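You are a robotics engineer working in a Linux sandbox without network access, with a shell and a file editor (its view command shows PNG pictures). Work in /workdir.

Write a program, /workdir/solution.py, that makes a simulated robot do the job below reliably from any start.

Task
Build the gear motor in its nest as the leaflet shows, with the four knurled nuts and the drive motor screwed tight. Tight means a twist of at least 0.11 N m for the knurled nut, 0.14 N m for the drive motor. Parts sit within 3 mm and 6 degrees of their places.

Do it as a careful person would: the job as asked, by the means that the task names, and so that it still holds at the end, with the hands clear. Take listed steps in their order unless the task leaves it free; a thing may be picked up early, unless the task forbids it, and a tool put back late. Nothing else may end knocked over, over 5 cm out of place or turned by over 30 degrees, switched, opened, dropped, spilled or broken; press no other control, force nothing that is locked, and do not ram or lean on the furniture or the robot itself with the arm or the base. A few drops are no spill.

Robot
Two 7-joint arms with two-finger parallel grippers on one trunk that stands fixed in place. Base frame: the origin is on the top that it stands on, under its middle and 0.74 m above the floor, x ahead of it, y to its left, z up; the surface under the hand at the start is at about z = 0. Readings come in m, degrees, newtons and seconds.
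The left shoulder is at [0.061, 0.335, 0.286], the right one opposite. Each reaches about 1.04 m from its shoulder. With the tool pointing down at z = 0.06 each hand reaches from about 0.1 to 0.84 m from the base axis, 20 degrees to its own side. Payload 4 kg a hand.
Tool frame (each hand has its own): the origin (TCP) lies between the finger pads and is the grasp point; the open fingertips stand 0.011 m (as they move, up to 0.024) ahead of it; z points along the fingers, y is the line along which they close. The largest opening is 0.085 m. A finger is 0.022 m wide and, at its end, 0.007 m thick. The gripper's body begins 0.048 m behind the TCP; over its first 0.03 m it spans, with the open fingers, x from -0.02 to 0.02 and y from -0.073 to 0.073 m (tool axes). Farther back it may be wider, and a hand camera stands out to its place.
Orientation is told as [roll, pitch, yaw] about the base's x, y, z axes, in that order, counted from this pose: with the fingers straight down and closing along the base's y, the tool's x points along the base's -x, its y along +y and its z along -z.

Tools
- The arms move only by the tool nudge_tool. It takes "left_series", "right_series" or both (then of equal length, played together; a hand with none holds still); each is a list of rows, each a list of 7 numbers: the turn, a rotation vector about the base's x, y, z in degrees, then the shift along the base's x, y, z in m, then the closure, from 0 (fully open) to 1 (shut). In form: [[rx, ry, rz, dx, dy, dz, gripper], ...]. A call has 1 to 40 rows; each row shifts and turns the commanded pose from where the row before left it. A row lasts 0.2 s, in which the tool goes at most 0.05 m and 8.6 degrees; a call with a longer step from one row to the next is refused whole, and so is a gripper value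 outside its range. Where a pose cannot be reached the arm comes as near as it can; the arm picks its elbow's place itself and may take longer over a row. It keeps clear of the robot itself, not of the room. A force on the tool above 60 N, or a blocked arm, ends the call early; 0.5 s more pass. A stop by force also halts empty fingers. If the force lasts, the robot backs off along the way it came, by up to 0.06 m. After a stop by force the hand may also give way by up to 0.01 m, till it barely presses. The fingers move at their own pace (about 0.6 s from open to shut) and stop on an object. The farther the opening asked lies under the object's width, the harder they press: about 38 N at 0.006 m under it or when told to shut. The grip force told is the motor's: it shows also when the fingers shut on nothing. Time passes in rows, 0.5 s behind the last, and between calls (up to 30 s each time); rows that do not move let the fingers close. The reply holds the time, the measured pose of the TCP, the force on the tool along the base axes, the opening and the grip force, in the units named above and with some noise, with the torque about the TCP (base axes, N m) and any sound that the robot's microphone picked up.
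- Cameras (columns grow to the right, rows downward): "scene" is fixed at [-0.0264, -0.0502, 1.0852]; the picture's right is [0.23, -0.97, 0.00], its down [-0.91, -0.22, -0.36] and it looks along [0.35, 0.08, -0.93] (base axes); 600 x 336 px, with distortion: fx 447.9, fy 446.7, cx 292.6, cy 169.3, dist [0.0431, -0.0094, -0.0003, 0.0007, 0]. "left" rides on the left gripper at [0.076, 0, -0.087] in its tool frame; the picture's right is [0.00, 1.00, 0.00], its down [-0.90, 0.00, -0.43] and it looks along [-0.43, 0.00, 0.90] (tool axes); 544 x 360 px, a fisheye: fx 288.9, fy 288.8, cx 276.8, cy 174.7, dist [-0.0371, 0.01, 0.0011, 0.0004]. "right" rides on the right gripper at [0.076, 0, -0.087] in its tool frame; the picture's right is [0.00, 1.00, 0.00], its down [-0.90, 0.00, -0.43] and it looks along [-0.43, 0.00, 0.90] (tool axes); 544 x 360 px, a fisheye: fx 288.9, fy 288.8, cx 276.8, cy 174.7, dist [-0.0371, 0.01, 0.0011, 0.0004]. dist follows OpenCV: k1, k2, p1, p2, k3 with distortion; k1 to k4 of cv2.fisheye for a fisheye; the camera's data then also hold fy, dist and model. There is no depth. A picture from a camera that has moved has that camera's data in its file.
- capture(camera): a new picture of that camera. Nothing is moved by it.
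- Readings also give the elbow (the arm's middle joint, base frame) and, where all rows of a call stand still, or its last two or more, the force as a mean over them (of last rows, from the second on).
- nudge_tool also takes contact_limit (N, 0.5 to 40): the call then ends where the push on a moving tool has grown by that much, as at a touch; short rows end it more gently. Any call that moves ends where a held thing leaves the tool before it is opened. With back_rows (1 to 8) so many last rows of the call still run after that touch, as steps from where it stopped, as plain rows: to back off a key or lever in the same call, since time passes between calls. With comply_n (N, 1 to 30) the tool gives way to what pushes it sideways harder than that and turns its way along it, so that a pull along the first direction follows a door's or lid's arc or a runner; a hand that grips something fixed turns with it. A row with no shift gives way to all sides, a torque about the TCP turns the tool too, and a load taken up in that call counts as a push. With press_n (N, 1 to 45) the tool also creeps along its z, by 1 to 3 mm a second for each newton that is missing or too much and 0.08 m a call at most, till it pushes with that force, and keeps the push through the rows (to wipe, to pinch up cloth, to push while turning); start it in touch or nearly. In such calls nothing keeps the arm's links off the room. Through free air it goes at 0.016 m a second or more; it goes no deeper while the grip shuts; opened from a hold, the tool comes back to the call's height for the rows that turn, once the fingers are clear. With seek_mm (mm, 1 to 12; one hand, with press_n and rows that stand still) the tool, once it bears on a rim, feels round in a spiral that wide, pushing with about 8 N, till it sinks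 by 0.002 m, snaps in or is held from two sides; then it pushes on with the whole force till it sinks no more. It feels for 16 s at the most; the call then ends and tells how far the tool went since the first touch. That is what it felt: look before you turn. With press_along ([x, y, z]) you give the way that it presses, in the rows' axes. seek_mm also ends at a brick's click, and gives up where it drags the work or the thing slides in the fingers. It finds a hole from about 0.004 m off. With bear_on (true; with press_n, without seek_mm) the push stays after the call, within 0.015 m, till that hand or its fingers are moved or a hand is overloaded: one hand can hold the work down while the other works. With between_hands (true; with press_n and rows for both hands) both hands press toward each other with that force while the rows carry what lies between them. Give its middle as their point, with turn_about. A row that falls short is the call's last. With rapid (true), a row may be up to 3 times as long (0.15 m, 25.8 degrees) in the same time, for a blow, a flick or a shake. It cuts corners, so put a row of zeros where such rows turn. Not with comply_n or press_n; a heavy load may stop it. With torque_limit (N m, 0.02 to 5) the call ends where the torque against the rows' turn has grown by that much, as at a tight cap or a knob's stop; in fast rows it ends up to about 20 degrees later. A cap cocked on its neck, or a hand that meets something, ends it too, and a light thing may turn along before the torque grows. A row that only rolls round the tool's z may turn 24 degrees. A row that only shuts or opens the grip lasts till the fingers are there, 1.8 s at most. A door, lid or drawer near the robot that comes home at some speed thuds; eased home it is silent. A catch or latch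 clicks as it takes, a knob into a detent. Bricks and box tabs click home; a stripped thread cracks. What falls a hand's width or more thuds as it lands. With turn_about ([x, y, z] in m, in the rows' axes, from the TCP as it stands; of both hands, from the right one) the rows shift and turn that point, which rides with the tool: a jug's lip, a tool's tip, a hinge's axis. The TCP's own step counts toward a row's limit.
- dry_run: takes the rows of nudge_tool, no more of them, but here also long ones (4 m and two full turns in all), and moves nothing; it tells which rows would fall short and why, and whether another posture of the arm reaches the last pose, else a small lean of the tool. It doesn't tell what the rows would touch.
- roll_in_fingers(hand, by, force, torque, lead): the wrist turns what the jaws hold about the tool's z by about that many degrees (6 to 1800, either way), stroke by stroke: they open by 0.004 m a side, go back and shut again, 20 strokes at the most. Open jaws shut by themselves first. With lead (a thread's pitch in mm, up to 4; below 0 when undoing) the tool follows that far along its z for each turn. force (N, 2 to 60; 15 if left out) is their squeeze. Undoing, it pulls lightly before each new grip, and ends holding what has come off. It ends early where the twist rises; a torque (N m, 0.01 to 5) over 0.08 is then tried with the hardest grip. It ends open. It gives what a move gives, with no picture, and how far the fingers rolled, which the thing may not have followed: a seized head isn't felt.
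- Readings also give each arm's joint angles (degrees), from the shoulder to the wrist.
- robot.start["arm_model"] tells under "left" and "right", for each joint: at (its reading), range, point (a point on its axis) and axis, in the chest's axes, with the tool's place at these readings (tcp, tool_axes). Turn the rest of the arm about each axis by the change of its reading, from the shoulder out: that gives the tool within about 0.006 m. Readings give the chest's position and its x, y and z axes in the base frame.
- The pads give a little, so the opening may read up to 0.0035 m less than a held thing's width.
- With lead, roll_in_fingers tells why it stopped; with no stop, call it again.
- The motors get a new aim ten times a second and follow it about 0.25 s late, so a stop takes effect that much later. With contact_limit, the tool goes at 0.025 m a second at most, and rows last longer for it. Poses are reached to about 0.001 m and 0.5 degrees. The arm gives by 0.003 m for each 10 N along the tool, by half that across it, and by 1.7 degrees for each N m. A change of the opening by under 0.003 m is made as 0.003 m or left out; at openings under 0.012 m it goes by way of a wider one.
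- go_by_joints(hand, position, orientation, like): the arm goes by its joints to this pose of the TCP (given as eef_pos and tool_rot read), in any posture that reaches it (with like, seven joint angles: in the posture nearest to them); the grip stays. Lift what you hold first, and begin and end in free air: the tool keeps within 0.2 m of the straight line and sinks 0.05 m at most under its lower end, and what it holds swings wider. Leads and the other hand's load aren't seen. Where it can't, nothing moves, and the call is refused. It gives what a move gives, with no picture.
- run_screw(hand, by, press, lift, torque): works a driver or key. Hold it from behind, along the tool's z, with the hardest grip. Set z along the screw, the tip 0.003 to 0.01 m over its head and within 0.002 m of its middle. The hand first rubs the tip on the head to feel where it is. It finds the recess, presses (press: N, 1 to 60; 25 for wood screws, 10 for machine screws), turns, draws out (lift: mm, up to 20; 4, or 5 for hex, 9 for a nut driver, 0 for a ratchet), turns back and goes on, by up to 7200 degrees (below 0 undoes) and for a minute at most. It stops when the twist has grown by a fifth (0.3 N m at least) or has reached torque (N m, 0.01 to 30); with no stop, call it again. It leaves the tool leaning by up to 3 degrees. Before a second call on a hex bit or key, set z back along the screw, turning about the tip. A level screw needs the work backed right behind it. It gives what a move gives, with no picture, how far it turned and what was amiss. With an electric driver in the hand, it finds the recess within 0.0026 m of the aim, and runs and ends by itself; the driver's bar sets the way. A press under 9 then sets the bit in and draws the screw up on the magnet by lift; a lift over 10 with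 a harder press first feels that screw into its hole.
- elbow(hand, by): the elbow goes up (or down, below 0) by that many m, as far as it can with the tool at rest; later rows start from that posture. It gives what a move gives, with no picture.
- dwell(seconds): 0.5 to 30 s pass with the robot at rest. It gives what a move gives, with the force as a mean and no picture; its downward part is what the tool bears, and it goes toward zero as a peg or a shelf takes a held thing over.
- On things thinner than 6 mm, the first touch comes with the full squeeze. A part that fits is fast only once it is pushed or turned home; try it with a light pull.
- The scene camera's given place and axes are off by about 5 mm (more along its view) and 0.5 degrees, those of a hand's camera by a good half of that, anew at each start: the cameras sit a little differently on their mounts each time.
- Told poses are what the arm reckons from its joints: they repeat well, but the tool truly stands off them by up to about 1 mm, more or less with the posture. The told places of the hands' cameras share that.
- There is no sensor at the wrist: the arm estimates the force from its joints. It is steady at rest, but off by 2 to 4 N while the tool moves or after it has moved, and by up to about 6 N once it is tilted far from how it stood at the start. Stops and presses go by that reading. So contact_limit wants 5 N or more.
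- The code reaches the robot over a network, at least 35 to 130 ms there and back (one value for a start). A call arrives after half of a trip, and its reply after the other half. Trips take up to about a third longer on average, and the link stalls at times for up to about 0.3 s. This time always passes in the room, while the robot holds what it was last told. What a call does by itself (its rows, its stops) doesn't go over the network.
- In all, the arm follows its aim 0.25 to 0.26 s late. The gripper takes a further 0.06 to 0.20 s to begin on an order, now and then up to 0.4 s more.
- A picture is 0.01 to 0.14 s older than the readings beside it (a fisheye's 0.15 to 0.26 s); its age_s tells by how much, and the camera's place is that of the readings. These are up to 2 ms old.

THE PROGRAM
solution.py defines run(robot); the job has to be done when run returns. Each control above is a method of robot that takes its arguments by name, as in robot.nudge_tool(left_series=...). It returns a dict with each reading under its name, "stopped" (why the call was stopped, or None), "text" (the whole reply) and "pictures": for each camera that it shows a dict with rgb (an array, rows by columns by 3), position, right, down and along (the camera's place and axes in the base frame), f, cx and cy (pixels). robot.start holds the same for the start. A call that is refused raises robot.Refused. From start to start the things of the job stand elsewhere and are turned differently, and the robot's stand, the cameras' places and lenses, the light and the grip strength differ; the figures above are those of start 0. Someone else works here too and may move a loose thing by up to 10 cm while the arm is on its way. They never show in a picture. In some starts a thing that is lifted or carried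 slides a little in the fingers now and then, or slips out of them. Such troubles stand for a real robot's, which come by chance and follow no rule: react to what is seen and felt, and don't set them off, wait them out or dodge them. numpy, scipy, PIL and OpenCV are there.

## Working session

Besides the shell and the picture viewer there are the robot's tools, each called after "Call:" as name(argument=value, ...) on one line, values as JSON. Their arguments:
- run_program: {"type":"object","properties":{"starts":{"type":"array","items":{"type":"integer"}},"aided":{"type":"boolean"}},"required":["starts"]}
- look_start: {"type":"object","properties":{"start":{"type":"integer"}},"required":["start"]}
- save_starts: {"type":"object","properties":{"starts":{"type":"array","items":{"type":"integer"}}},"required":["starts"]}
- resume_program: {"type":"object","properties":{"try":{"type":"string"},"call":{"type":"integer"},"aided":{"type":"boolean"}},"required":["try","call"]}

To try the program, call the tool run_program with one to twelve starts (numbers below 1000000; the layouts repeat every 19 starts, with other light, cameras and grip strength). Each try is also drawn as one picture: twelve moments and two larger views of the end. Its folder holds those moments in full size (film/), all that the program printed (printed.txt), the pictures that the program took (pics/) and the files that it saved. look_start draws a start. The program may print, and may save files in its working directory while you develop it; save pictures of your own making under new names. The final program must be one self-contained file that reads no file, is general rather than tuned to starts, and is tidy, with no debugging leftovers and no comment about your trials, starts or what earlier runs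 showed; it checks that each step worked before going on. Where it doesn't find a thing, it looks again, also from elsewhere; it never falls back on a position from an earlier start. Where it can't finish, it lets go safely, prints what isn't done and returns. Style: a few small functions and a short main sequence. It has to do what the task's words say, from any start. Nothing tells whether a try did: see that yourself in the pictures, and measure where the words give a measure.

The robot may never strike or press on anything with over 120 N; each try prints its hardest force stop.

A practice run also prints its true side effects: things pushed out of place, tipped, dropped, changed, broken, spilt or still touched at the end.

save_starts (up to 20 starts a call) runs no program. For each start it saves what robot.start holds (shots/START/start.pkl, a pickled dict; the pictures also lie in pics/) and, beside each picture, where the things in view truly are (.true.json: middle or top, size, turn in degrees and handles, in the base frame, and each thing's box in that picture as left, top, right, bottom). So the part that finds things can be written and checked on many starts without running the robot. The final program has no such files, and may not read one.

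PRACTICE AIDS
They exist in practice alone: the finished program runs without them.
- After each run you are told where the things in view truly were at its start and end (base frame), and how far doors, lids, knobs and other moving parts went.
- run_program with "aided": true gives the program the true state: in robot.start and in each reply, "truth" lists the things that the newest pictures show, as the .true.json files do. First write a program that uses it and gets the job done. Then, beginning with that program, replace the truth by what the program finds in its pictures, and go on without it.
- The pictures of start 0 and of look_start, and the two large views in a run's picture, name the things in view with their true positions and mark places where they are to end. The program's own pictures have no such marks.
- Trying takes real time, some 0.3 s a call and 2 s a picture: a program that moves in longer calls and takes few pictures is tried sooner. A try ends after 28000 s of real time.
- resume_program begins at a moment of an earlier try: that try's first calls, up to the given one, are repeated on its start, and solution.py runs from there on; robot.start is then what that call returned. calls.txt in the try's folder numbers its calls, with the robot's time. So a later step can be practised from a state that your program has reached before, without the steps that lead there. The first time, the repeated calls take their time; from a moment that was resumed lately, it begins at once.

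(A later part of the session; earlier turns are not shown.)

```bash
cd /workdir && wc -l p1.py p2.py && cat p2.py
```

```text
  578 p1.py
  818 p2.py
 1396 total


# ---------------------------------------------------------------- the arms

UPPER_ARM, FOREARM, HAND, SHOULDER_HEIGHT = 420.8, 314.3, 310.0, 286.0
REACH = 718  # from the shoulder to the wrist
OPEN = 85
HIGH = 330
HAND_BALLS = np.array([(0, 0, 10, 25), (0, 50, 60, 25), (0, -50, 60, 25), (-78, 0, 92, 30),
                       *[(0, 0, z, 47) for z in (105, 150, 200, 255, HAND)]])


def tip_length(width):
    """How far the fingertips stand ahead of the grasp point."""
    return np.sqrt(57.5 ** 2 - (width / 2 - 5.7) ** 2) - 33.5


@lru_cache
def hand_points(opening):
    """Points on the undersides of the fingers, links, palm and camera."""
    y, z = opening / 2, -tip_length(opening)
    faces = [(-11, 11, y, y + 8, z), (-8, 8, y + 8, y + 13, z + 6), (-11, 11, y, y + 13, z + 20),
             (-20, 20, 0, y + 26, z + 38), (-20, 20, 0, 73, 48), (-38, 38, 0, 38, 77), (-100, -42, 0, 25, 72),
             (-47, 47, 0, 47, 150), (-47, 47, 0, 47, 230)]
    return np.array([(a, side * b, height) for x0, x1, y0, y1, height in faces for side in (1, -1)
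                     for a in np.linspace(x0, x1, int((x1 - x0) / 5) + 2)
                     for b in np.linspace(y0, y1, int((y1 - y0) / 5) + 2)])


def hand_balls(T):
    return np.c_[apply(T, HAND_BALLS[:, :3]), HAND_BALLS[:, 3]]


def rod(start, end, radius):
    return np.linspace((*start, radius), (*end, radius), int(norm(np.subtract(end, start)) / 30) + 2)


def gap(balls, others):
    return (cdist(balls[:, :3], others[:, :3]) - balls[:, 3:] - others[:, 3]).min()


STAND = np.vstack([rod((*COLUMNS[0], 0), (*COLUMNS[0], SHOULDER_HEIGHT), 48),
                   rod((*COLUMNS[1], 0), (*COLUMNS[1], SHOULDER_HEIGHT), 48),
                   rod((*COLUMNS[2], 0), (*COLUMNS[2], 40), 52), rod((*COLUMNS[2], 0), (*COLUMNS[2], 900), 30)])


class Arm:
    def __init__(self, robot, side, readings):
        self.robot, self.side, self.readings = robot, side, readings
        self.inward = -1 if side == 'left' else 1
        self.shoulder = np.array([*COLUMNS[int(side == 'right')], SHOULDER_HEIGHT])
        self.rest = self.posed(300, 5 * self.inward, 420)
        self.mount = CAMERA_MOUNT
        self.nest = None
        self.closure = 0.0

    @property
    def pose(self):
        roll, pitch, yaw = self.readings[self.side + '_tool_rot']
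        return pose(1000 * np.array(self.readings[self.side + '_eef_pos']), yaw, pitch, roll)

    @property
    def width(self):
        return 1000 * self.readings[self.side + '_width']

    def polar(self, T):
        """The wrist's radius and bearing from the shoulder, and the hand's height, twist and tilt."""
        wrist = apply(T, (0, 0, HAND)) - self.shoulder
        bearing = direction(wrist)
        return np.array([norm(wrist[:2]), bearing, T[2, 3], wrap(yaw_of(T) - bearing - 180), tilt_of(T)])

    def posed(self, radius, bearing, z, twist=0, tilt=0):
        T = pose((0, 0, z), bearing + 180 + twist, tilt)
        radius = min(radius, np.sqrt(REACH ** 2 - (z + HAND * T[2, 2] - SHOULDER_HEIGHT) ** 2))
        T[:2, 3] = self.shoulder[:2] + radius * heading(bearing) - HAND * T[:2, 2]
        return T

    def twist(self, T):
        return self.polar(T)[3]

    def above(self, point, twist):
        return pose(point, direction(point[:2] - self.shoulder[:2]) + 180 + twist)

    def links(self, T):
        """Balls that fill the upper arm, the forearm and the hand, with the elbow up."""
        wrist = apply(T, (0, 0, HAND))
        span = norm(wrist - self.shoulder)
        along = (wrist - self.shoulder) / span
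        up = np.array([0, 0, 1]) - along[2] * along
        ahead = (span ** 2 + UPPER_ARM ** 2 - FOREARM ** 2) / (2 * span)
        elbow = self.shoulder + ahead * along + np.sqrt(max(UPPER_ARM ** 2 - ahead ** 2, 0)) * up / norm(up)
        return rod(self.shoulder, elbow, 48), rod(elbow, wrist, 45), hand_balls(T)

    def margin(self, T, obstacles):
        """How far the arm stays from the ends of its reach, from itself and from these balls."""
        span = norm(apply(T, (0, 0, HAND)) - self.shoulder)
        if not 250 < span < REACH or abs(self.twist(T)) > 140:
            return -100
        upper, fore, hand = self.links(T)
        return min(span - 240, 725 - span, gap(hand, upper), gap(np.vstack([fore, hand]), obstacles))

    def call(self, control, **arguments):
        try:
            reply = getattr(self.robot, control)(**arguments)
        except self.robot.Refused as refusal:
            raise Trouble(refusal) from refusal
        self.readings.update(reply)
        return reply

    def rows(self, steps):
        return {self.side + '_series': [[*map(float, s[:3]), *map(float, s[3:] / 1000), self.closure]
                                        for s in np.array(steps)]}

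    def play(self, steps, **options):
        """Run these steps; says whether they were stopped."""
        return any(self.call('nudge_tool', **self.rows(steps[i:i + 40]), **options)['stopped']
                   for i in range(0, len(steps), 40))

    def reaches(self, goals):
        goals = goals[::-1 - len(goals) // 20][::-1]
        steps = [difference(b, a) for a, b in zip([self.pose, *goals], goals)]
        return 'fall short' not in self.robot.dry_run(**self.rows(steps))['text']

    def go(self, *goals):
        steps = []
        for a, b in zip([self.pose, *goals], goals):
            d = difference(b, a)
            n = int(max(norm(d[:3]) / 8.4, norm(d[3:]) / 45)) + 1
            steps += [d / n] * n
        stopped = self.play(steps)
        miss = difference(goals[-1], self.pose)
        if stopped or norm(miss[:3]) > 4 or norm(miss[3:]) > 10:
            raise Trouble(f'the {self.side} hand did not get where it was sent')

    def rise(self, z):
        start = self.polar(self.pose)
        if start[2] < z - 3:
            self.go(*self.leg(start, np.r_[start[:2], z, start[3:]]))

    def draw_up(self):
        """Draw a part slowly and straight out of the nest or the rack."""
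        self.go(*[raised(self.pose, z) for z in range(5, 75, 5)])

    def settle(self, goal, within=0.25):
        """Bring the hand finely to a pose; each correction rides on a small hop that frees the joints."""
        for _ in range(10):
            d = difference(goal, self.pose)
            turned = abs(d[:3]).max() > 0.32
            if norm(d[3:5]) < within and abs(d[5]) < 0.6 and not turned:
                return
            if norm(d[:3]) > 6 or norm(d[3:]) > 12:
                raise Trouble(f'the {self.side} hand is held up')
            hop = np.array([0, 0, 1.2 * turned, 0, 0, 2.5])
            d[:3] *= turned
            self.play([d * (0.9 if norm(d[3:]) > 1.2 else 0.5) + hop, -hop])

    def lower(self, z, force=6, step=2.5):
        """Go straight down to height z or till something is in the way; gives the height that is left."""
        left = self.pose[2, 3] - z
        for _ in range(6):
            n = int(abs(left) / step) + 1
            stopped = self.play([(0, 0, 0, 0, 0, -left / n)] * n, contact_limit=force)
            before, left = left, self.pose[2, 3] - z
            if not stopped or left < 0.5 or before - left < 0.5:
                break
        return left

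    def rub_in(self):
        """Rub the held part round on a rim in a spiral, out and back, so that it drops into its hole; then push it in."""
        radii = np.r_[0, np.linspace(0.5, 1.6, 14), np.linspace(1.6, 0, 24), 0]
        spiral = (radii * heading(45 * np.arange(len(radii)))).T
        self.lower(self.pose[2, 3] - 5, 5, 1)
        self.play([(0, 0, 0, *step, 0) for step in np.diff(spiral, axis=0)], press_n=6)
        self.play([np.zeros(6)] * 10, press_n=14)

    def open_to(self, width):
        closure = float(np.clip(1 - width / OPEN, 0, 1))
        if closure != self.closure:
            self.closure = closure
            self.play([np.zeros(6)])

    def leg(self, start, end, lag=1):
        """Poses between two sets of polar coordinates; with a lag over 1 the hand twists late."""
        change = end - start
        n = int(max(abs(change) / (35, 3.5, 35, 7.5, 5))) + 1
        return [self.posed(*(start + change * (s, s, s, s ** lag, s))) for s in np.linspace(0, 1, n + 1)[1:]]

    def route(self, goal, z, margin):
        """Poses that swing the hand round the shoulder at height z, twisting where there is most room."""
        start, end = self.polar(self.pose), self.polar(goal)
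        up, over = (np.r_[p[:2], max(p[2], z), p[3:]] for p in (start, end))
        swing = max((self.leg(up, over, lag) for lag in (1, 0.3, 3)),
                    key=lambda leg: min(20, *(margin(self, T) for T in leg)))
        return [*self.leg(start, up), *swing, *self.leg(over, end)[:-1], goal]

    def unwind(self, T):
        """Go by the joints to a pose, in the plain posture with the elbow up."""
        self.call('go_by_joints', hand=self.side, position=(T[:3, 3] / 1000).tolist(),
                  orientation=[0, 0, float(yaw_of(T))], like=[float(self.inward * self.polar(T)[1]), 20, 0, 100, 0, 60, 0])

    def look(self):
        self.call('dwell', seconds=0.5)
        return View(self.robot.capture(camera=self.side)['pictures'][self.side], self)


# ---------------------------------------------------------------- ways to hold a part

# held: the part's pose in the hand; width: what the fingers span, give or take slack; direct: fit to go into the nest so.
Grip = namedtuple('Grip', 'arm part held width direct slack', defaults=(0,))

# Tilt of the hand and shift along its x. Only the first holds a part as it has to go in.
LEANS = [(0, 0), (0, 5), (0, -5), (0, 7), (0, -7), (15, -4), (-15, 4), (25, -4), (-25, 4), (35, -4), (-35, 4),
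         (45, -5), (55, -7)]
RACK_LEANS = {'carrier': [(0, 0)], 'screw': [(0, 0), (12, 0), (-12, 0), (22, 0), (-22, 0)]}
TILTS = (-37, 56)  # near the bench, with the camera under and over the hand


def in_rack(part, T):
    return upright(T) and T[2, 3] > part.length + 15


def lowest_tips(tilt):
    """The least height of the fingertips' middle at which their corners clear the bench."""
    return 1.5 + 11 * abs(np.sin(np.radians(tilt)))


def next_rest(part, held):
    """The most upright way in which a part that is held so can be laid on the bench."""
    return next((rest for rest in (*part.rests, 180) if TILTS[0] < tilt_of(pose(tilt=rest) @ inv(held)) < TILTS[1]), None)


def standing_holds(part, T):
    """Ways to take an upright part: the hand's pose, the part's pose in it, the width, direct."""
    sides = [(yaw, part.width, -part.bite) for yaw in range(0, 360, 90 if part.square else 30 if part.tall > 5 else 15)]
    studs = [(yaw, 66, part.tall - 14) for yaw in range(45, 360, 90) if part is FLANGE]
    for yaw, width, tips in sides + studs:
        for tilt, shift in RACK_LEANS[part.kind] if in_rack(part, T) else LEANS:
            z = max(tips, lowest_tips(tilt) - part.length)
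            hand = T @ pose(yaw=yaw) @ pose((shift, 0, z), 0, tilt) @ pose((0, 0, tip_length(width)))
            direct = width == part.width and (tilt == shift == 0 or in_rack(part, T))
            if direct or part is not FLANGE or width != part.width:
                yield hand, inv(hand) @ T @ pose(yaw=0 if part.square or part.kind == 'carrier' else yaw), width, direct


def lying_holds(part, T):
    """Ways to take a fallen part, with the fingers closing along the line about which it has to be turned up."""
    waist = apply(T, part.waist)
    for spin in range(0, 360 if T[2, 2] < -0.99 else 1, 90 if part.square else 30):
        for yaw, tilt in [(yaw, tilt) for yaw in (0, 180) for tilt in (-35, -20, 0, 20, 35, 45, 55)]:
            z = max(waist[2] - 4, lowest_tips(tilt))
            aside = np.clip((z - waist[2] + 2) / np.tan(np.radians(tilt or 90)), -7, 7) if z > waist[2] - 2 else 0
            hand = (pose(waist * (1, 1, 0), yaw_of(T) + spin + yaw) @ pose((-aside, 0, z), 0, tilt)
                    @ pose((0, 0, tip_length(part.width))))
            held = inv(hand) @ T @ pose(yaw=-spin)
            yield hand, held, part.width, part is MOTOR and TILTS[0] < tilt_of(inv(held)) < TILTS[1]


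def stud_room(hand, width, nest):
    """How far the fingers stay from the studs that stand beside them."""
    studs = abs(apply(inv(pose(hand[:3, 3], yaw_of(hand))) @ nest, np.c_[STUDS, np.zeros(4)])[:, :2])
    studs = studs[norm(studs, axis=1) > 6]
    return min(norm(np.maximum(studs - (x, width / 2 + y), 0), axis=1).min() for x, y in ((11, 11), (8, 16))) - 2


# ---------------------------------------------------------------- the job

# Wrist radius, inward bearing and tilt of the views of the bench. After the first two, a view is only
# taken where the earlier ones show the mat under the hand.
SURVEY = [(200, 15, 25), (220, 15, 0), (240, -30, 0), (420, -10, 0), (320, -5, 25), (420, 25, 0), (350, 30, 25),
          (420, 55, 0), (240, 65, 0)]
FAR_SURVEY = [(560, 35, 25), (600, 20, 12), (560, 8, 25)]
OVERLOOK = pose((40, 0, 140))
PECKS = [np.zeros(2), *[r * heading(a + 30 * i) for i, r in enumerate((0.8, 1.5, 2.2)) for a in (0, 180, 60, 240, 120, 300)]]
TRIES = 8


class Job:
    def __init__(self, robot):
        readings = dict(robot.start)
        self.arms = [Arm(robot, side, readings) for side in ('left', 'right')]
        self.steps = list(LEAFLET)
        self.busy = None       # the arm that is not at rest
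        self.grip = None       # what it holds
        self.bench = None
        self.bare = None       # where the mat was bare at first
        self.nest = None
        self.source = None     # where a part was last taken
        self.slot = None       # where in the rack a part was last taken
        self.body = pose()     # the flange with its studs, relative to the nest
        self.spin = 0          # how far the carrier on top is turned from the leaflet's way

    def wanted(self):
        return [part for part, _ in self.steps]

    # ---- moving about

    def margin(self, arm, T):
        other = self.arms[arm is self.arms[0]]
        margin = arm.margin(T, np.vstack([STAND, *other.links(other.rest)]))
        return min(margin, self.bench.edge_room(hand_balls(T))) if self.bench else margin

    def use(self, arm):
        if self.busy not in (None, arm):
            self.travel(self.busy, self.busy.rest)
        self.busy = arm

    def route(self, arm, goal):
        """A way to the goal on which the hand and its load pass over everything."""
        if not self.bench:
            return arm.route(goal, 310, self.margin)
        points = hand_points(round(arm.width))[::3]
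        if self.grip:
            points = np.vstack([points, apply(self.grip.held, self.grip.part.rims[:, :3])])
        points = np.array([apply(raised(T, -T[2, 3]), points) for T in arm.route(goal, 0, self.margin)])
        return arm.route(goal, min(max(self.bench.lift(points), 100 - points[..., 2].min()), HIGH), self.margin)

    def travel(self, arm, goal):
        self.use(arm)
< truncated lines 323-499 >
...].direct or self.seating(way[0], place) is not None)
        for grip, hand in islice(ways, 16):
            self.use(grip.arm)
            first = hand @ OVERLOOK if upright(T) else raised(hand, 60)
            if grip.arm.reaches([*self.route(grip.arm, first), raised(hand, 50), hand]):
                return grip, hand
        raise Trouble('no hand reaches it')

    def grasp(self, grip, hand, spare=8):
        """Come down round the part from above and close on it; says whether the way was free."""
        arm, over = grip.arm, grip.part.bite + 3
        arm.open_to(grip.width + spare)
        arm.go(raised(hand, arm.pose[2, 3] - hand[2, 3]))
        for height, force, step in ((over, 10, 5), (0, 8, 3)):
            if arm.lower(hand[2, 3] + height, force, step) > 1.5:
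                arm.rise(arm.pose[2, 3] + 50)
                return False
            arm.settle(raised(hand, height), 0.4)
        x, _, z = (inv(arm.pose) @ hand)[:3, 3]
        arm.open_to(grip.width - 7)
        self.grip = grip._replace(held=pose((x, 0, z)) @ grip.held)
        if not self.holding():
            arm.open_to(grip.width + spare)
            raise Trouble('the fingers did not get hold of it')
        return True

    def pick(self, part, T, place):
        blocked = []
        for _ in range(7):
            grip, hand = self.plan(part, T, place, blocked)
            if upright(T):
                planned, T = T, self.sight(grip, hand, T)
                if not upright(T) or norm((T - planned)[:2, 3]) > 6 or abs(wrap(yaw_of(T) - yaw_of(planned))) > 7:
                    continue
                hand = T @ inv(planned) @ hand
            else:
                self.travel(grip.arm, raised(hand, 60))
            if self.grasp(grip, raised(hand, grip.arm.nest[2, 3] - NEST.length)):
                break
            blocked.append(hand)
        else:
            raise Trouble('the fingers do not get at it')
        self.bench.take(part, T)
        self.source = T
        if in_rack(part, T):
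            self.slot = T
            grip.arm.draw_up()

    def holding(self):
        if self.grip and not -3.5 - self.grip.slack < self.grip.arm.width - self.grip.width < 2 + self.grip.slack:
            self.grip = None
        return self.grip is not None

    def check_grip(self):
        if not self.holding():
            raise Trouble('it is not in the fingers')

    def sits_true(self):
        """Whether the part is seen as the fingers took it; if it has only slid down, allow for that."""
        self.check_grip()
        arm, part, held = self.grip[:3]
        view = arm.look()
        x, y = abs(moved(part.outline, held)[:, :2]).T
        outline, expected = part.outline[(y < 0.4 * part.width) | (x > 16)], view.hand @ held
        seen, _ = sharpest([view], [outline], expected, upward(-8, 3))
        seen, quality = fit([view], [outline], seen, (0.2, 0.2, 1, 1, 0))
        slide = expected[2, 3] - seen[2, 3]
        if slide > 1.4 and quality > 0.4:
            self.grip = self.grip._replace(held=inv(view.hand) @ raised(expected, -slide))
        return quality > 0.3 or part is MOTOR

    def let_go(self, spare=6):
        grip, self.grip = self.grip, None
        if grip:
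            grip.arm.open_to(grip.width + spare)
            grip.arm.play([(0, 0, 0, 0, 0, 20)] * 3)

    def landings(self):
        """Poses in which the held part may be left: as upright as can be on a free place, or else in its slot."""
        arm, part, held = self.grip[:3]
        rest = next_rest(part, held)
        if rest is None:
            yield [self.slot @ pose(yaw=yaw) for yaw in range(0, 360, 15)]
            return
        for place in self.bench.free_places(self.nest[:2, 3]):
            if min(norm(place - a.shoulder[:2]) for a in self.arms) > 300 and norm(place) > 200:
                poses = [part.resting(place, yaw, rest) for yaw in range(0, 360, 15)]
                yield [T for T in poses if self.bench.lift(apply(T @ inv(held), hand_points(OPEN))) < 20]

    def leads_up(self, part, T):
        """Whether the part, left so, stands, or lies in a new way from which the best grip turns it further up."""
        if upright(T):
            return True
        return norm(difference(T, self.source)[:3]) > 30 and any(
            (grip.direct or next_rest(part, grip.held) < abs(tilt_of(T)) - 1) and self.margin(grip.arm, hand) > 30
            for grip, hand in self.grips(part, T, ())[:1])

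    def set_down(self):
        """Leave the held part where a hand can take it well; gives its pose there."""
        arm, part, held = self.grip[:3]

        def ease(T):
            hand = T @ inv(held)
            return min(self.margin(arm, hand), 60) - 0.1 * abs(arm.twist(hand))
        ways = (T for poses in self.landings()
                for T in islice((T for T in sorted(poses, key=ease)[::-1] if ease(T) > 10 and self.leads_up(part, T)), 3))
        for T in islice(ways, 12):
            hand = T @ inv(held)
            above = raised(hand, 50 if in_rack(part, T) else 25)
            if arm.reaches([*self.route(arm, above), hand]):
                break
        else:
            raise Trouble('there is no free place for it')
        self.travel(arm, above)
        self.check_grip()
        arm.settle(above, 0.6)
        arm.lower(hand[2, 3] - 6, 5, 2)
        self.let_go()
        self.bench.put(part, T)
        if abs(tilt_of(hand)) > 5:
            self.go_to_rest(arm)
        return T if upright(T) else self.examine(part, apply(T, part.waist)[:2])

    # ---- putting it in

    def seat(self, arm, part, place):
        frame = pose(self.body[:3, 3], self.spin) if part.kind == 'planet' else self.body
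        return arm.nest @ frame @ pose((*place, part.seat), 180 * (part.kind == 'carrier'))

    def seating(self, grip, place):
        """The hand's pose with the part home, turned so that the fingers pass between the studs."""
        arm, part = grip.arm, grip.part
        seat, studs = self.seat(arm, part, place), arm.nest @ self.body
        hands = [seat @ pose(yaw=yaw) @ inv(grip.held)
                 for yaw in range(0, 360, {'planet': 5, 'carrier': 120}.get(part.kind, 90))]
        ways = [((8 if part is MOTOR else min(stud_room(hand, part.width, studs), 8)) - 0.005 * abs(arm.twist(hand)), hand)
                for hand in hands if self.margin(arm, hand) > 5]
        room, hand = max(ways, key=lambda way: way[0], default=(0, None))
        return hand if room > 2 else None

    def insert(self, place):
        """Lower the part to its seat, trying a little to each side where it bears on a rim; the bush, to its hole."""
        arm, part = self.grip[:2]
        over = STUD_TOP + 12 + part.length - part.seat
        hand = self.seating(self.grip, place)
        if hand is None:
            return False
        self.travel(arm, raised(hand, over))
        held = self.grip.held
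        if not self.sits_true():
            return False
        hand = hand @ held @ inv(self.grip.held)
        arm.settle(raised(hand, over), 0.6)
        height = max(arm.lower(hand[2, 3] + part.entry + 2, 8, 5), 0) + part.entry + 2
        for offset in PECKS:
            arm.settle(pose((*offset, height)) @ hand)
            if part is BUSH:
                return True
            arm.lower(hand[2, 3] + part.proud - (part.kind != 'planet'), 7)
            self.check_grip()
            height = arm.pose[2, 3] - hand[2, 3] + 2.5
            if height - 2.5 < part.guided:
                return True
            arm.play([(0, 0, 0, 0, 0, 2.5)])
        arm.rise(hand[2, 3] + over)
        return False

    def seen_home(self, arm, part, place):
        """Whether the part is seen in its place; where exactly it is tells where the next ones go."""
        seat = self.seat(arm, part, place)
        twists = (-70, 70) if part.kind == 'planet' or part.hole > 20 else (-120, -40, 40, 120)
        views = [self.look_from(arm, arm.above((*seat[:2, 3], seat[2, 3] + 60), twist))
                 for twist in twists[::1 if arm.twist(arm.pose) < 0 else -1]]
        outlines = [part.outline] * len(views)
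        seen, _ = sharpest(views, outlines, seat, sideways(4 if part.kind == 'planet' else 0, 0.5))
        seen, quality = fit(views, outlines, seen, (1, 1, 1, 2 * part.square, 0))
        if part.kind == 'carrier':
            self.spin = wrap(pin_yaw(views, seat) - yaw_of(seat), 120) + yaw_of(self.body)
        if quality < 0.5 or abs(seen[2, 3] - seat[2, 3]) > 3:
            return False
        seen = inv(arm.nest) @ seen
        if part.kind == 'planet':
            self.spin = (self.spin + wrap(direction(seen[:2, 3] - self.body[:2, 3]) - direction(place))) / 2.5
        elif part in (FLANGE, BUSH, PLATE):
            self.body = pose((*seen[:2, 3], 0), yaw_of(seen))
        return True

    def felt_height(self, arm, part, place):
        """How far above home the fingertips find the part; the bush is pressed home on the way."""
        opening = 18 if part.kind == 'carrier' else part.width - 7 if part.square else 0
        top = raised(self.seat(arm, part, place), part.tall * (part is not FLANGE))
        return self.touch(arm, pose(top[:3, 3], yaw_of(arm.nest @ self.body)), opening, (20, 32, 45, 45) * (part is BUSH))

    def take_again(self, grip, place, height, deeper=0):
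        """Close the upright hand on a part that stands in the nest, so high above home."""
        arm, part = grip.arm, grip.part
        grip = grip._replace(held=pose((0, 0, part.bite + deeper - tip_length(part.width)), yaw_of(grip.held)))
        hand = self.seating(grip, place)
        if hand is not None:
            arm.open_to(part.width + 8)
            self.travel(arm, raised(hand, deeper + max(height + part.bite + 8, STUD_TOP + 20 - part.seat)))
            arm.settle(raised(hand, arm.pose[2, 3] - hand[2, 3]), 0.5)
        if hand is None or not self.grasp(grip, raised(hand, height)):
            raise Trouble('the fingers do not get at it in the nest')

    def leave(self, grip, place):
        """Let go of the part, and feel and see whether it is home; if it stands too high or leans, take it out again."""
        arm, part = grip.arm, grip.part
        planet = part.kind == 'planet'
        self.let_go()
        if planet and self.seen_home(arm, part, place):
            return True
        height = self.felt_height(arm, part, place)
        if height < 1.5:
            return height > -2 and (self.seen_home(arm, part, place) or not planet)
        self.take_again(grip, place, height, np.clip(height - planet * part.proud, 0, 10))
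        arm.draw_up()
        return False

    def press_in(self, grip, place):
        """Feel the bush into its hole and press it home. If it leans, close on it crosswise; if it lies, take it out."""
        arm, part = grip.arm, grip.part
        hand = self.seating(grip, place)
        for attempt in range(TRIES):
            if self.holding():
                arm.rub_in()
                self.let_go(14)
            height = self.felt_height(arm, part, place)
            if height < -2:
                return False
            if height < 1.5:
                self.seen_home(arm, part, place)
                return True
            hand = min((hand @ pose(yaw=turn) for turn in (90, -90)), key=lambda G: abs(arm.twist(G)))
            either_way = grip._replace(held=raised(grip.held, height - 3), slack=2)
            if self.grasp(either_way, raised(hand, 3), part.width) and attempt and height > 9:
                arm.draw_up()
                return False
        self.let_go()
        raise Failure(f'the {part.name} is stuck')

    def screw(self, grip, place):
        """Turn the part in till it is tight and feel that it has come down; if not, undo it again."""
        arm, part = grip.arm, grip.part
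        if not (self.holding() and upright(arm.pose)):
            self.let_go()
            height = self.felt_height(arm, part, place)
            if height < -2:
                return False
            self.take_again(grip, place, height)
        turned, tight = 0, False
        while not tight and turned < 360 * (part.proud / part.pitch + 3):
            reply = arm.call('roll_in_fingers', hand=arm.side, by=720, lead=part.pitch, torque=part.torque)
            turned += max(reply['fingers rolled'], 90)
            tight = 'torque' in (reply['stopped'] or '')
        self.let_go()
        self.go_to_rest(arm)
        height = self.felt_height(arm, part, place)
        if height < -2 or tight and height < 1:
            return height > -2
        self.take_again(grip, place, height)
        for _ in range(5):
            arm.call('roll_in_fingers', hand=arm.side, by=-720, lead=-part.pitch, torque=2 * part.torque)
            if arm.width < part.width + 2:
                self.go_to_rest(arm)
                return False
        self.let_go()
        raise Failure(f'the {part.name} is stuck')

    def fetch(self, part, T, place):
        """Get the part into a grip that is fit for the nest, putting it down and taking it anew as need be."""
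        for _ in range(TRIES):
            if self.holding():
                T = self.set_down()
            self.pick(part, self.search(part, place) if T is None else T, place)
            if self.grip.direct:
                return
        raise Trouble('it could not be taken the right way')

    def add(self, part, place):
        """Do one step of the leaflet. A part that gets lost is first looked for at its place in the nest."""
        secure = {'screw': self.screw, 'bush': self.press_in}.get(part.kind, self.leave)
        T, grip, lost = next(iter(self.bench.find(part)), None), None, False
        for _ in range(TRIES):
            try:
                if lost and secure(grip, place):
                    return
                self.fetch(part, T, place)
                grip, lost = self.grip, False
                if self.insert(place) and secure(grip, place):
                    return
            except Trouble as trouble:
                print(f'{part.name}: {trouble}; trying again')
                self.stand_back()
                lost = grip is not None and not self.holding()
            T = None
        raise Failure(f'the {part.name} could not be put in')

    def stand_back(self):
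        if self.busy:
            self.go_to_rest(self.busy)

    def finish(self):
        """Put down what is still held and take the hands clear."""
        with suppress(Trouble):
            if self.holding():
                self.set_down()
        with suppress(Trouble):
            if self.holding():
                self.grip.arm.lower(0)
                self.let_go()
        self.stand_back()


def run(robot):
    job = Job(robot)
    try:
        job.prepare()
        while job.steps:
            job.add(*job.steps[0])
            print('in place:', job.steps.pop(0)[0].name)
    except Failure as reason:
        print(f'Stopped: {reason}. Not done:', ', '.join(part.name for part in job.wanted()))
    job.finish()
```

```bash
cd /workdir && sed -n 320,502p p2.py
```

```text
    def look_from(self, arm, T):
        """A picture from this pose, or from as near above it as there is room."""
        arm.open_to(OPEN)
        self.travel(arm, raised(T, np.clip(self.bench.lift(apply(T, hand_points(OPEN))), 0, 80)) if self.bench else T)
        return arm.look()

    def go_to_rest(self, arm):
        """Rise, and take the resting pose in the plain posture, whatever posture the arm has got into."""
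        with suppress(Trouble):
            arm.rise(HIGH + 20)
        try:
            arm.unwind(arm.rest)
        except Trouble:
            with suppress(Trouble):
                arm.go(*arm.route(arm.rest, HIGH, self.margin))
                arm.unwind(arm.rest)
        if self.busy is arm and norm(difference(arm.rest, arm.pose)) < 20:
            self.busy = None

    # ---- getting to know the bench

    def survey(self):
        self.bench, views = None, []
        for arm in self.arms:
            self.go_to_rest(arm)
        for arm in self.arms:
            for i, (radius, bearing, tilt) in enumerate(SURVEY + FAR_SURVEY):
                T = arm.posed(radius, bearing * arm.inward, 310, 0, tilt)
                if i < 2 or Bench(views).edge_room(hand_balls(T)) > (25 if i < len(SURVEY) else 100):
                    views.append(self.look_from(arm, T))
            rests = [arm.posed(300, bearing * arm.inward, 420) for bearing in (-25, -15, -5)]
            arm.rest = next((T for T in rests if Bench(views).edge_room(hand_balls(T)) > 25), arm.rest)
        self.map(views)

    def map(self, views):
        self.bench = Bench(views)
        if self.nest is not None:
            self.bench.reserve(self.nest)
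            for part, T in self.bench.stock(self.wanted()):
                self.bench.put(part, T)

    def prepare(self):
        """Find the nest, and let each hand learn from it how its camera sits."""
        for _ in range(3):
            with suppress(Trouble):
                self.survey()
                nest = self.rough_nest()
                for arm in self.arms[::-1]:
                    self.calibrate(arm, nest)
                self.nest = self.arms[0].nest
                self.map(self.bench.views)
                self.bare = self.bench.mat
                return
        raise Failure('the nest was not found')

    def rough_nest(self):
        """The nest's pose from the map; its x points the way that has the rack on the right."""
        white = from_above(self.bench.views, 45, 'white')[0]
        poses = [T @ pose(yaw=yaw) for T in self.bench.find(NEST) for yaw in range(0, 360, 90)]
        if not poses:
            raise Trouble('the nest is not in view')

        def whiteness(T, offsets):
            return white[cells(apply(T, [(RACK[0] + x, RACK[1] + y, 0) for x in offsets for y in range(-80, 81, 5)]))].mean()
        return max(poses, key=lambda T: whiteness(T, (-8, 0, 8)) - whiteness(T, (-30, 30)))

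    def calibrate(self, arm, nest):
        views = [self.look_from(arm, arm.above((*nest[:2, 3], z), twist) @ pose((ahead, 0, 0)))
                 for twist, z, ahead in ((0, 180, 0), (-45, 95, 0), (-90, 180, 70), (-130, 95, 0),
                                         (45, 95, 0), (90, 180, 70), (130, 95, 0), (130, 180, 0))]
        arm.nest = raised(nest, self.touch(arm, nest, 20))
        for outline, reaches, turn in ((NEST_HOLE, (12, 8, 4), 0), (NEST.outline, (4, 2, 1.5, 1.5), 3)):
            mount, guess = arm.mount, arm.nest

            def place(x):
                arm.mount = pose(x[:3]) @ mount @ pose((0, 0, 0), *x[3:6])
                arm.nest = guess @ pose((x[6], x[7], 0), x[8])
                return arm.nest
            x, quality = solve(views, [outline] * len(views), place, (3, 3, 3, 0.4, 0.4, 0.4, 5, 5, turn), reaches)
            place(x)
        if quality < 0.5:
            arm.mount = CAMERA_MOUNT
            raise Trouble('what stands there does not look like the nest')

    def touch(self, arm, T, opening, forces=()):
        """How far above T the fingertips meet a surface; one a little too high is pressed with these forces in turn."""
        hand = min((T @ pose((0, 0, tip_length(opening)), yaw) for yaw in range(0, 360, 90)), key=lambda G: abs(arm.twist(G)))
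        arm.open_to(opening)
        self.travel(arm, raised(hand, 60))
        arm.settle(raised(hand, 60), 0.4)
        arm.lower(hand[2, 3] + 14, 10, 5)
        arm.lower(hand[2, 3] - 5, 5, 2)
        for force in forces:
            if 0.8 < arm.pose[2, 3] - hand[2, 3] < 8.5:
                arm.play([np.zeros(6)] * 8, press_n=force)
        height = arm.pose[2, 3] - tip_length(arm.width) - T[2, 3]
        arm.play([(0, 0, 0, 0, 0, 20)] * 4)
        return height

    # ---- finding a part

    def sight(self, grip, hand, T):
        """The exact pose of a standing part near T, seen from far and from near."""
        arm, part = grip.arm, grip.part
        far = self.look_from(arm, hand @ OVERLOOK)
        score, colour = likeness([far], part, T[2, 3])
        score *= distances(T[:2, 3]) < 18
        if score.max() < 0.2:
            raise Trouble('it is not where it was seen')
        seen = best_place(part, T[2, 3], score, colour)
        seen = pose(seen[:3, 3], yaw_of(T) + part.square * wrap(yaw_of(seen) - yaw_of(T), 90))
        seen, _ = sharpest([far], [part.outline], seen, sideways(min(0.4 * part.width, 15), 1))
        seen, _ = fit([far], [part.outline], seen, (3, 3, 0, 3 * part.square, 0))
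        hover = seen @ inv(T) @ hand
        near = self.look_from(arm, raised(hover, T[2, 3] + max(45, part.tall + 24) - hover[2, 3]))
        seen, quality = fit([far, near], [part.outline] * 2, seen, (3, 3, 2, 3 * part.square, 0))
        if quality < 0.6 or abs(seen[2, 3] - T[2, 3]) > 4:
            raise Trouble('what lies there does not look like it')
        if part.sided and grip.direct and upside_down(near, part, seen):
            return part.resting(seen[:2, 3], yaw_of(seen), 180)
        yaw = yaw_of(T) + wrap(pin_yaw([far, near], seen) - yaw_of(T), 120) if part.kind == 'carrier' else yaw_of(seen)
        return pose((*seen[:2, 3], T[2, 3]), yaw)

    def examine(self, part, place):
        """Look at a place from three sides, and make out how the part lies there."""
        poses = [pose((*place, 15), yaw, tilt) @ pose((0, 0, 80)) for yaw in range(0, 360, 20) for tilt in (0, 15, -15, 30, -30)]
        poses = [T for T in poses if self.bench.lift(apply(T, hand_points(OPEN))) < 80]
        arm, poses = max(((arm, [T for T in poses if self.margin(arm, T) > 25]) for arm in self.arms),
                         key=lambda way: len(way[1]))
        if len(poses) < 3:
            raise Trouble('no hand reaches it')
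        poses.sort(key=arm.twist)
        views = [self.look_from(arm, poses[int(share * len(poses))]) for share in (0.1, 0.5, 0.9)]
        T, quality = make_out(views, part, place)
        if quality < 0.35:
            raise Trouble('what lies there does not look like it')
        return T

    def search(self, part, place):
        """Look over the bench afresh, and closely at whatever may be the part."""
        self.survey()
        for T in self.bench.find(part, 2) + self.bench.find(part, 2, fringe=True):
            with suppress(Trouble):
                return self.sight(*self.plan(part, T, place), T)
        for spot in self.bench.strays(part, self.wanted(), self.bare)[:4]:
            with suppress(Trouble):
                return self.examine(part, spot)
        raise Trouble('it was not found')

    # ---- taking it and putting it down

    def grips(self, part, T, blocked):
        """The ways to take the part at T, the best first."""
        room, found = self.bench.room(part, T), []
        for hand, held, width, direct in (standing_holds if upright(T) else lying_holds)(part, T):
            points, tilt = hand_points(width + 8), abs(tilt_of(hand))
            spaces = [room(apply(hand, points[which])) for which in (points[:, 2] < 0, points[:, 2] >= 0)]
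            merit = sum(1.5 * min(space, 6) + 0.2 * space - 6 * (space <= 0) for space in spaces) - 0.05 * tilt
            merit -= 8 * sum(norm(difference(hand, other) / (12, 12, 12, 2, 2, 2)) < 2 for other in blocked)
            if upright(T):
                merit += 5 * (direct and tilt < 1) - 8 * (tilt > 40)
            elif direct:
                merit += 15 - 0.08 * abs(tilt_of(inv(held)))
            else:
                rest = next_rest(part, held)
                merit -= 0.2 * rest + 0.07 * abs(tilt_of(pose(tilt=rest) @ inv(held)))
            for arm in self.arms:
                margin = min(self.margin(arm, G) for G in (hand, hand @ OVERLOOK if upright(T) else raised(hand, 60)))
                if margin > 10:
                    cost = 0.25 * max(40 - margin, 0) + 0.004 * abs(arm.twist(hand)) + 0.3 * (arm is not self.busy)
                    found.append((merit - cost, Grip(arm, part, held, width, direct), hand))
        return [way[1:] for way in sorted(found, key=lambda way: -way[0])]

    def plan(self, part, T, place, blocked=()):
        ways = (way for way in self.grips(part, T, blocked) if not way[0].direct or self.seating(way[0], place) is not None)
        for grip, hand in islice(ways, 16):
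            self.use(grip.arm)
            first = hand @ OVERLOOK if upright(T) else raised(hand, 60)
            if grip.arm.reaches([*self.route(grip.arm, first), raised(hand, 50), hand]):
                return grip, hand
        raise Trouble('no hand reaches it')
```

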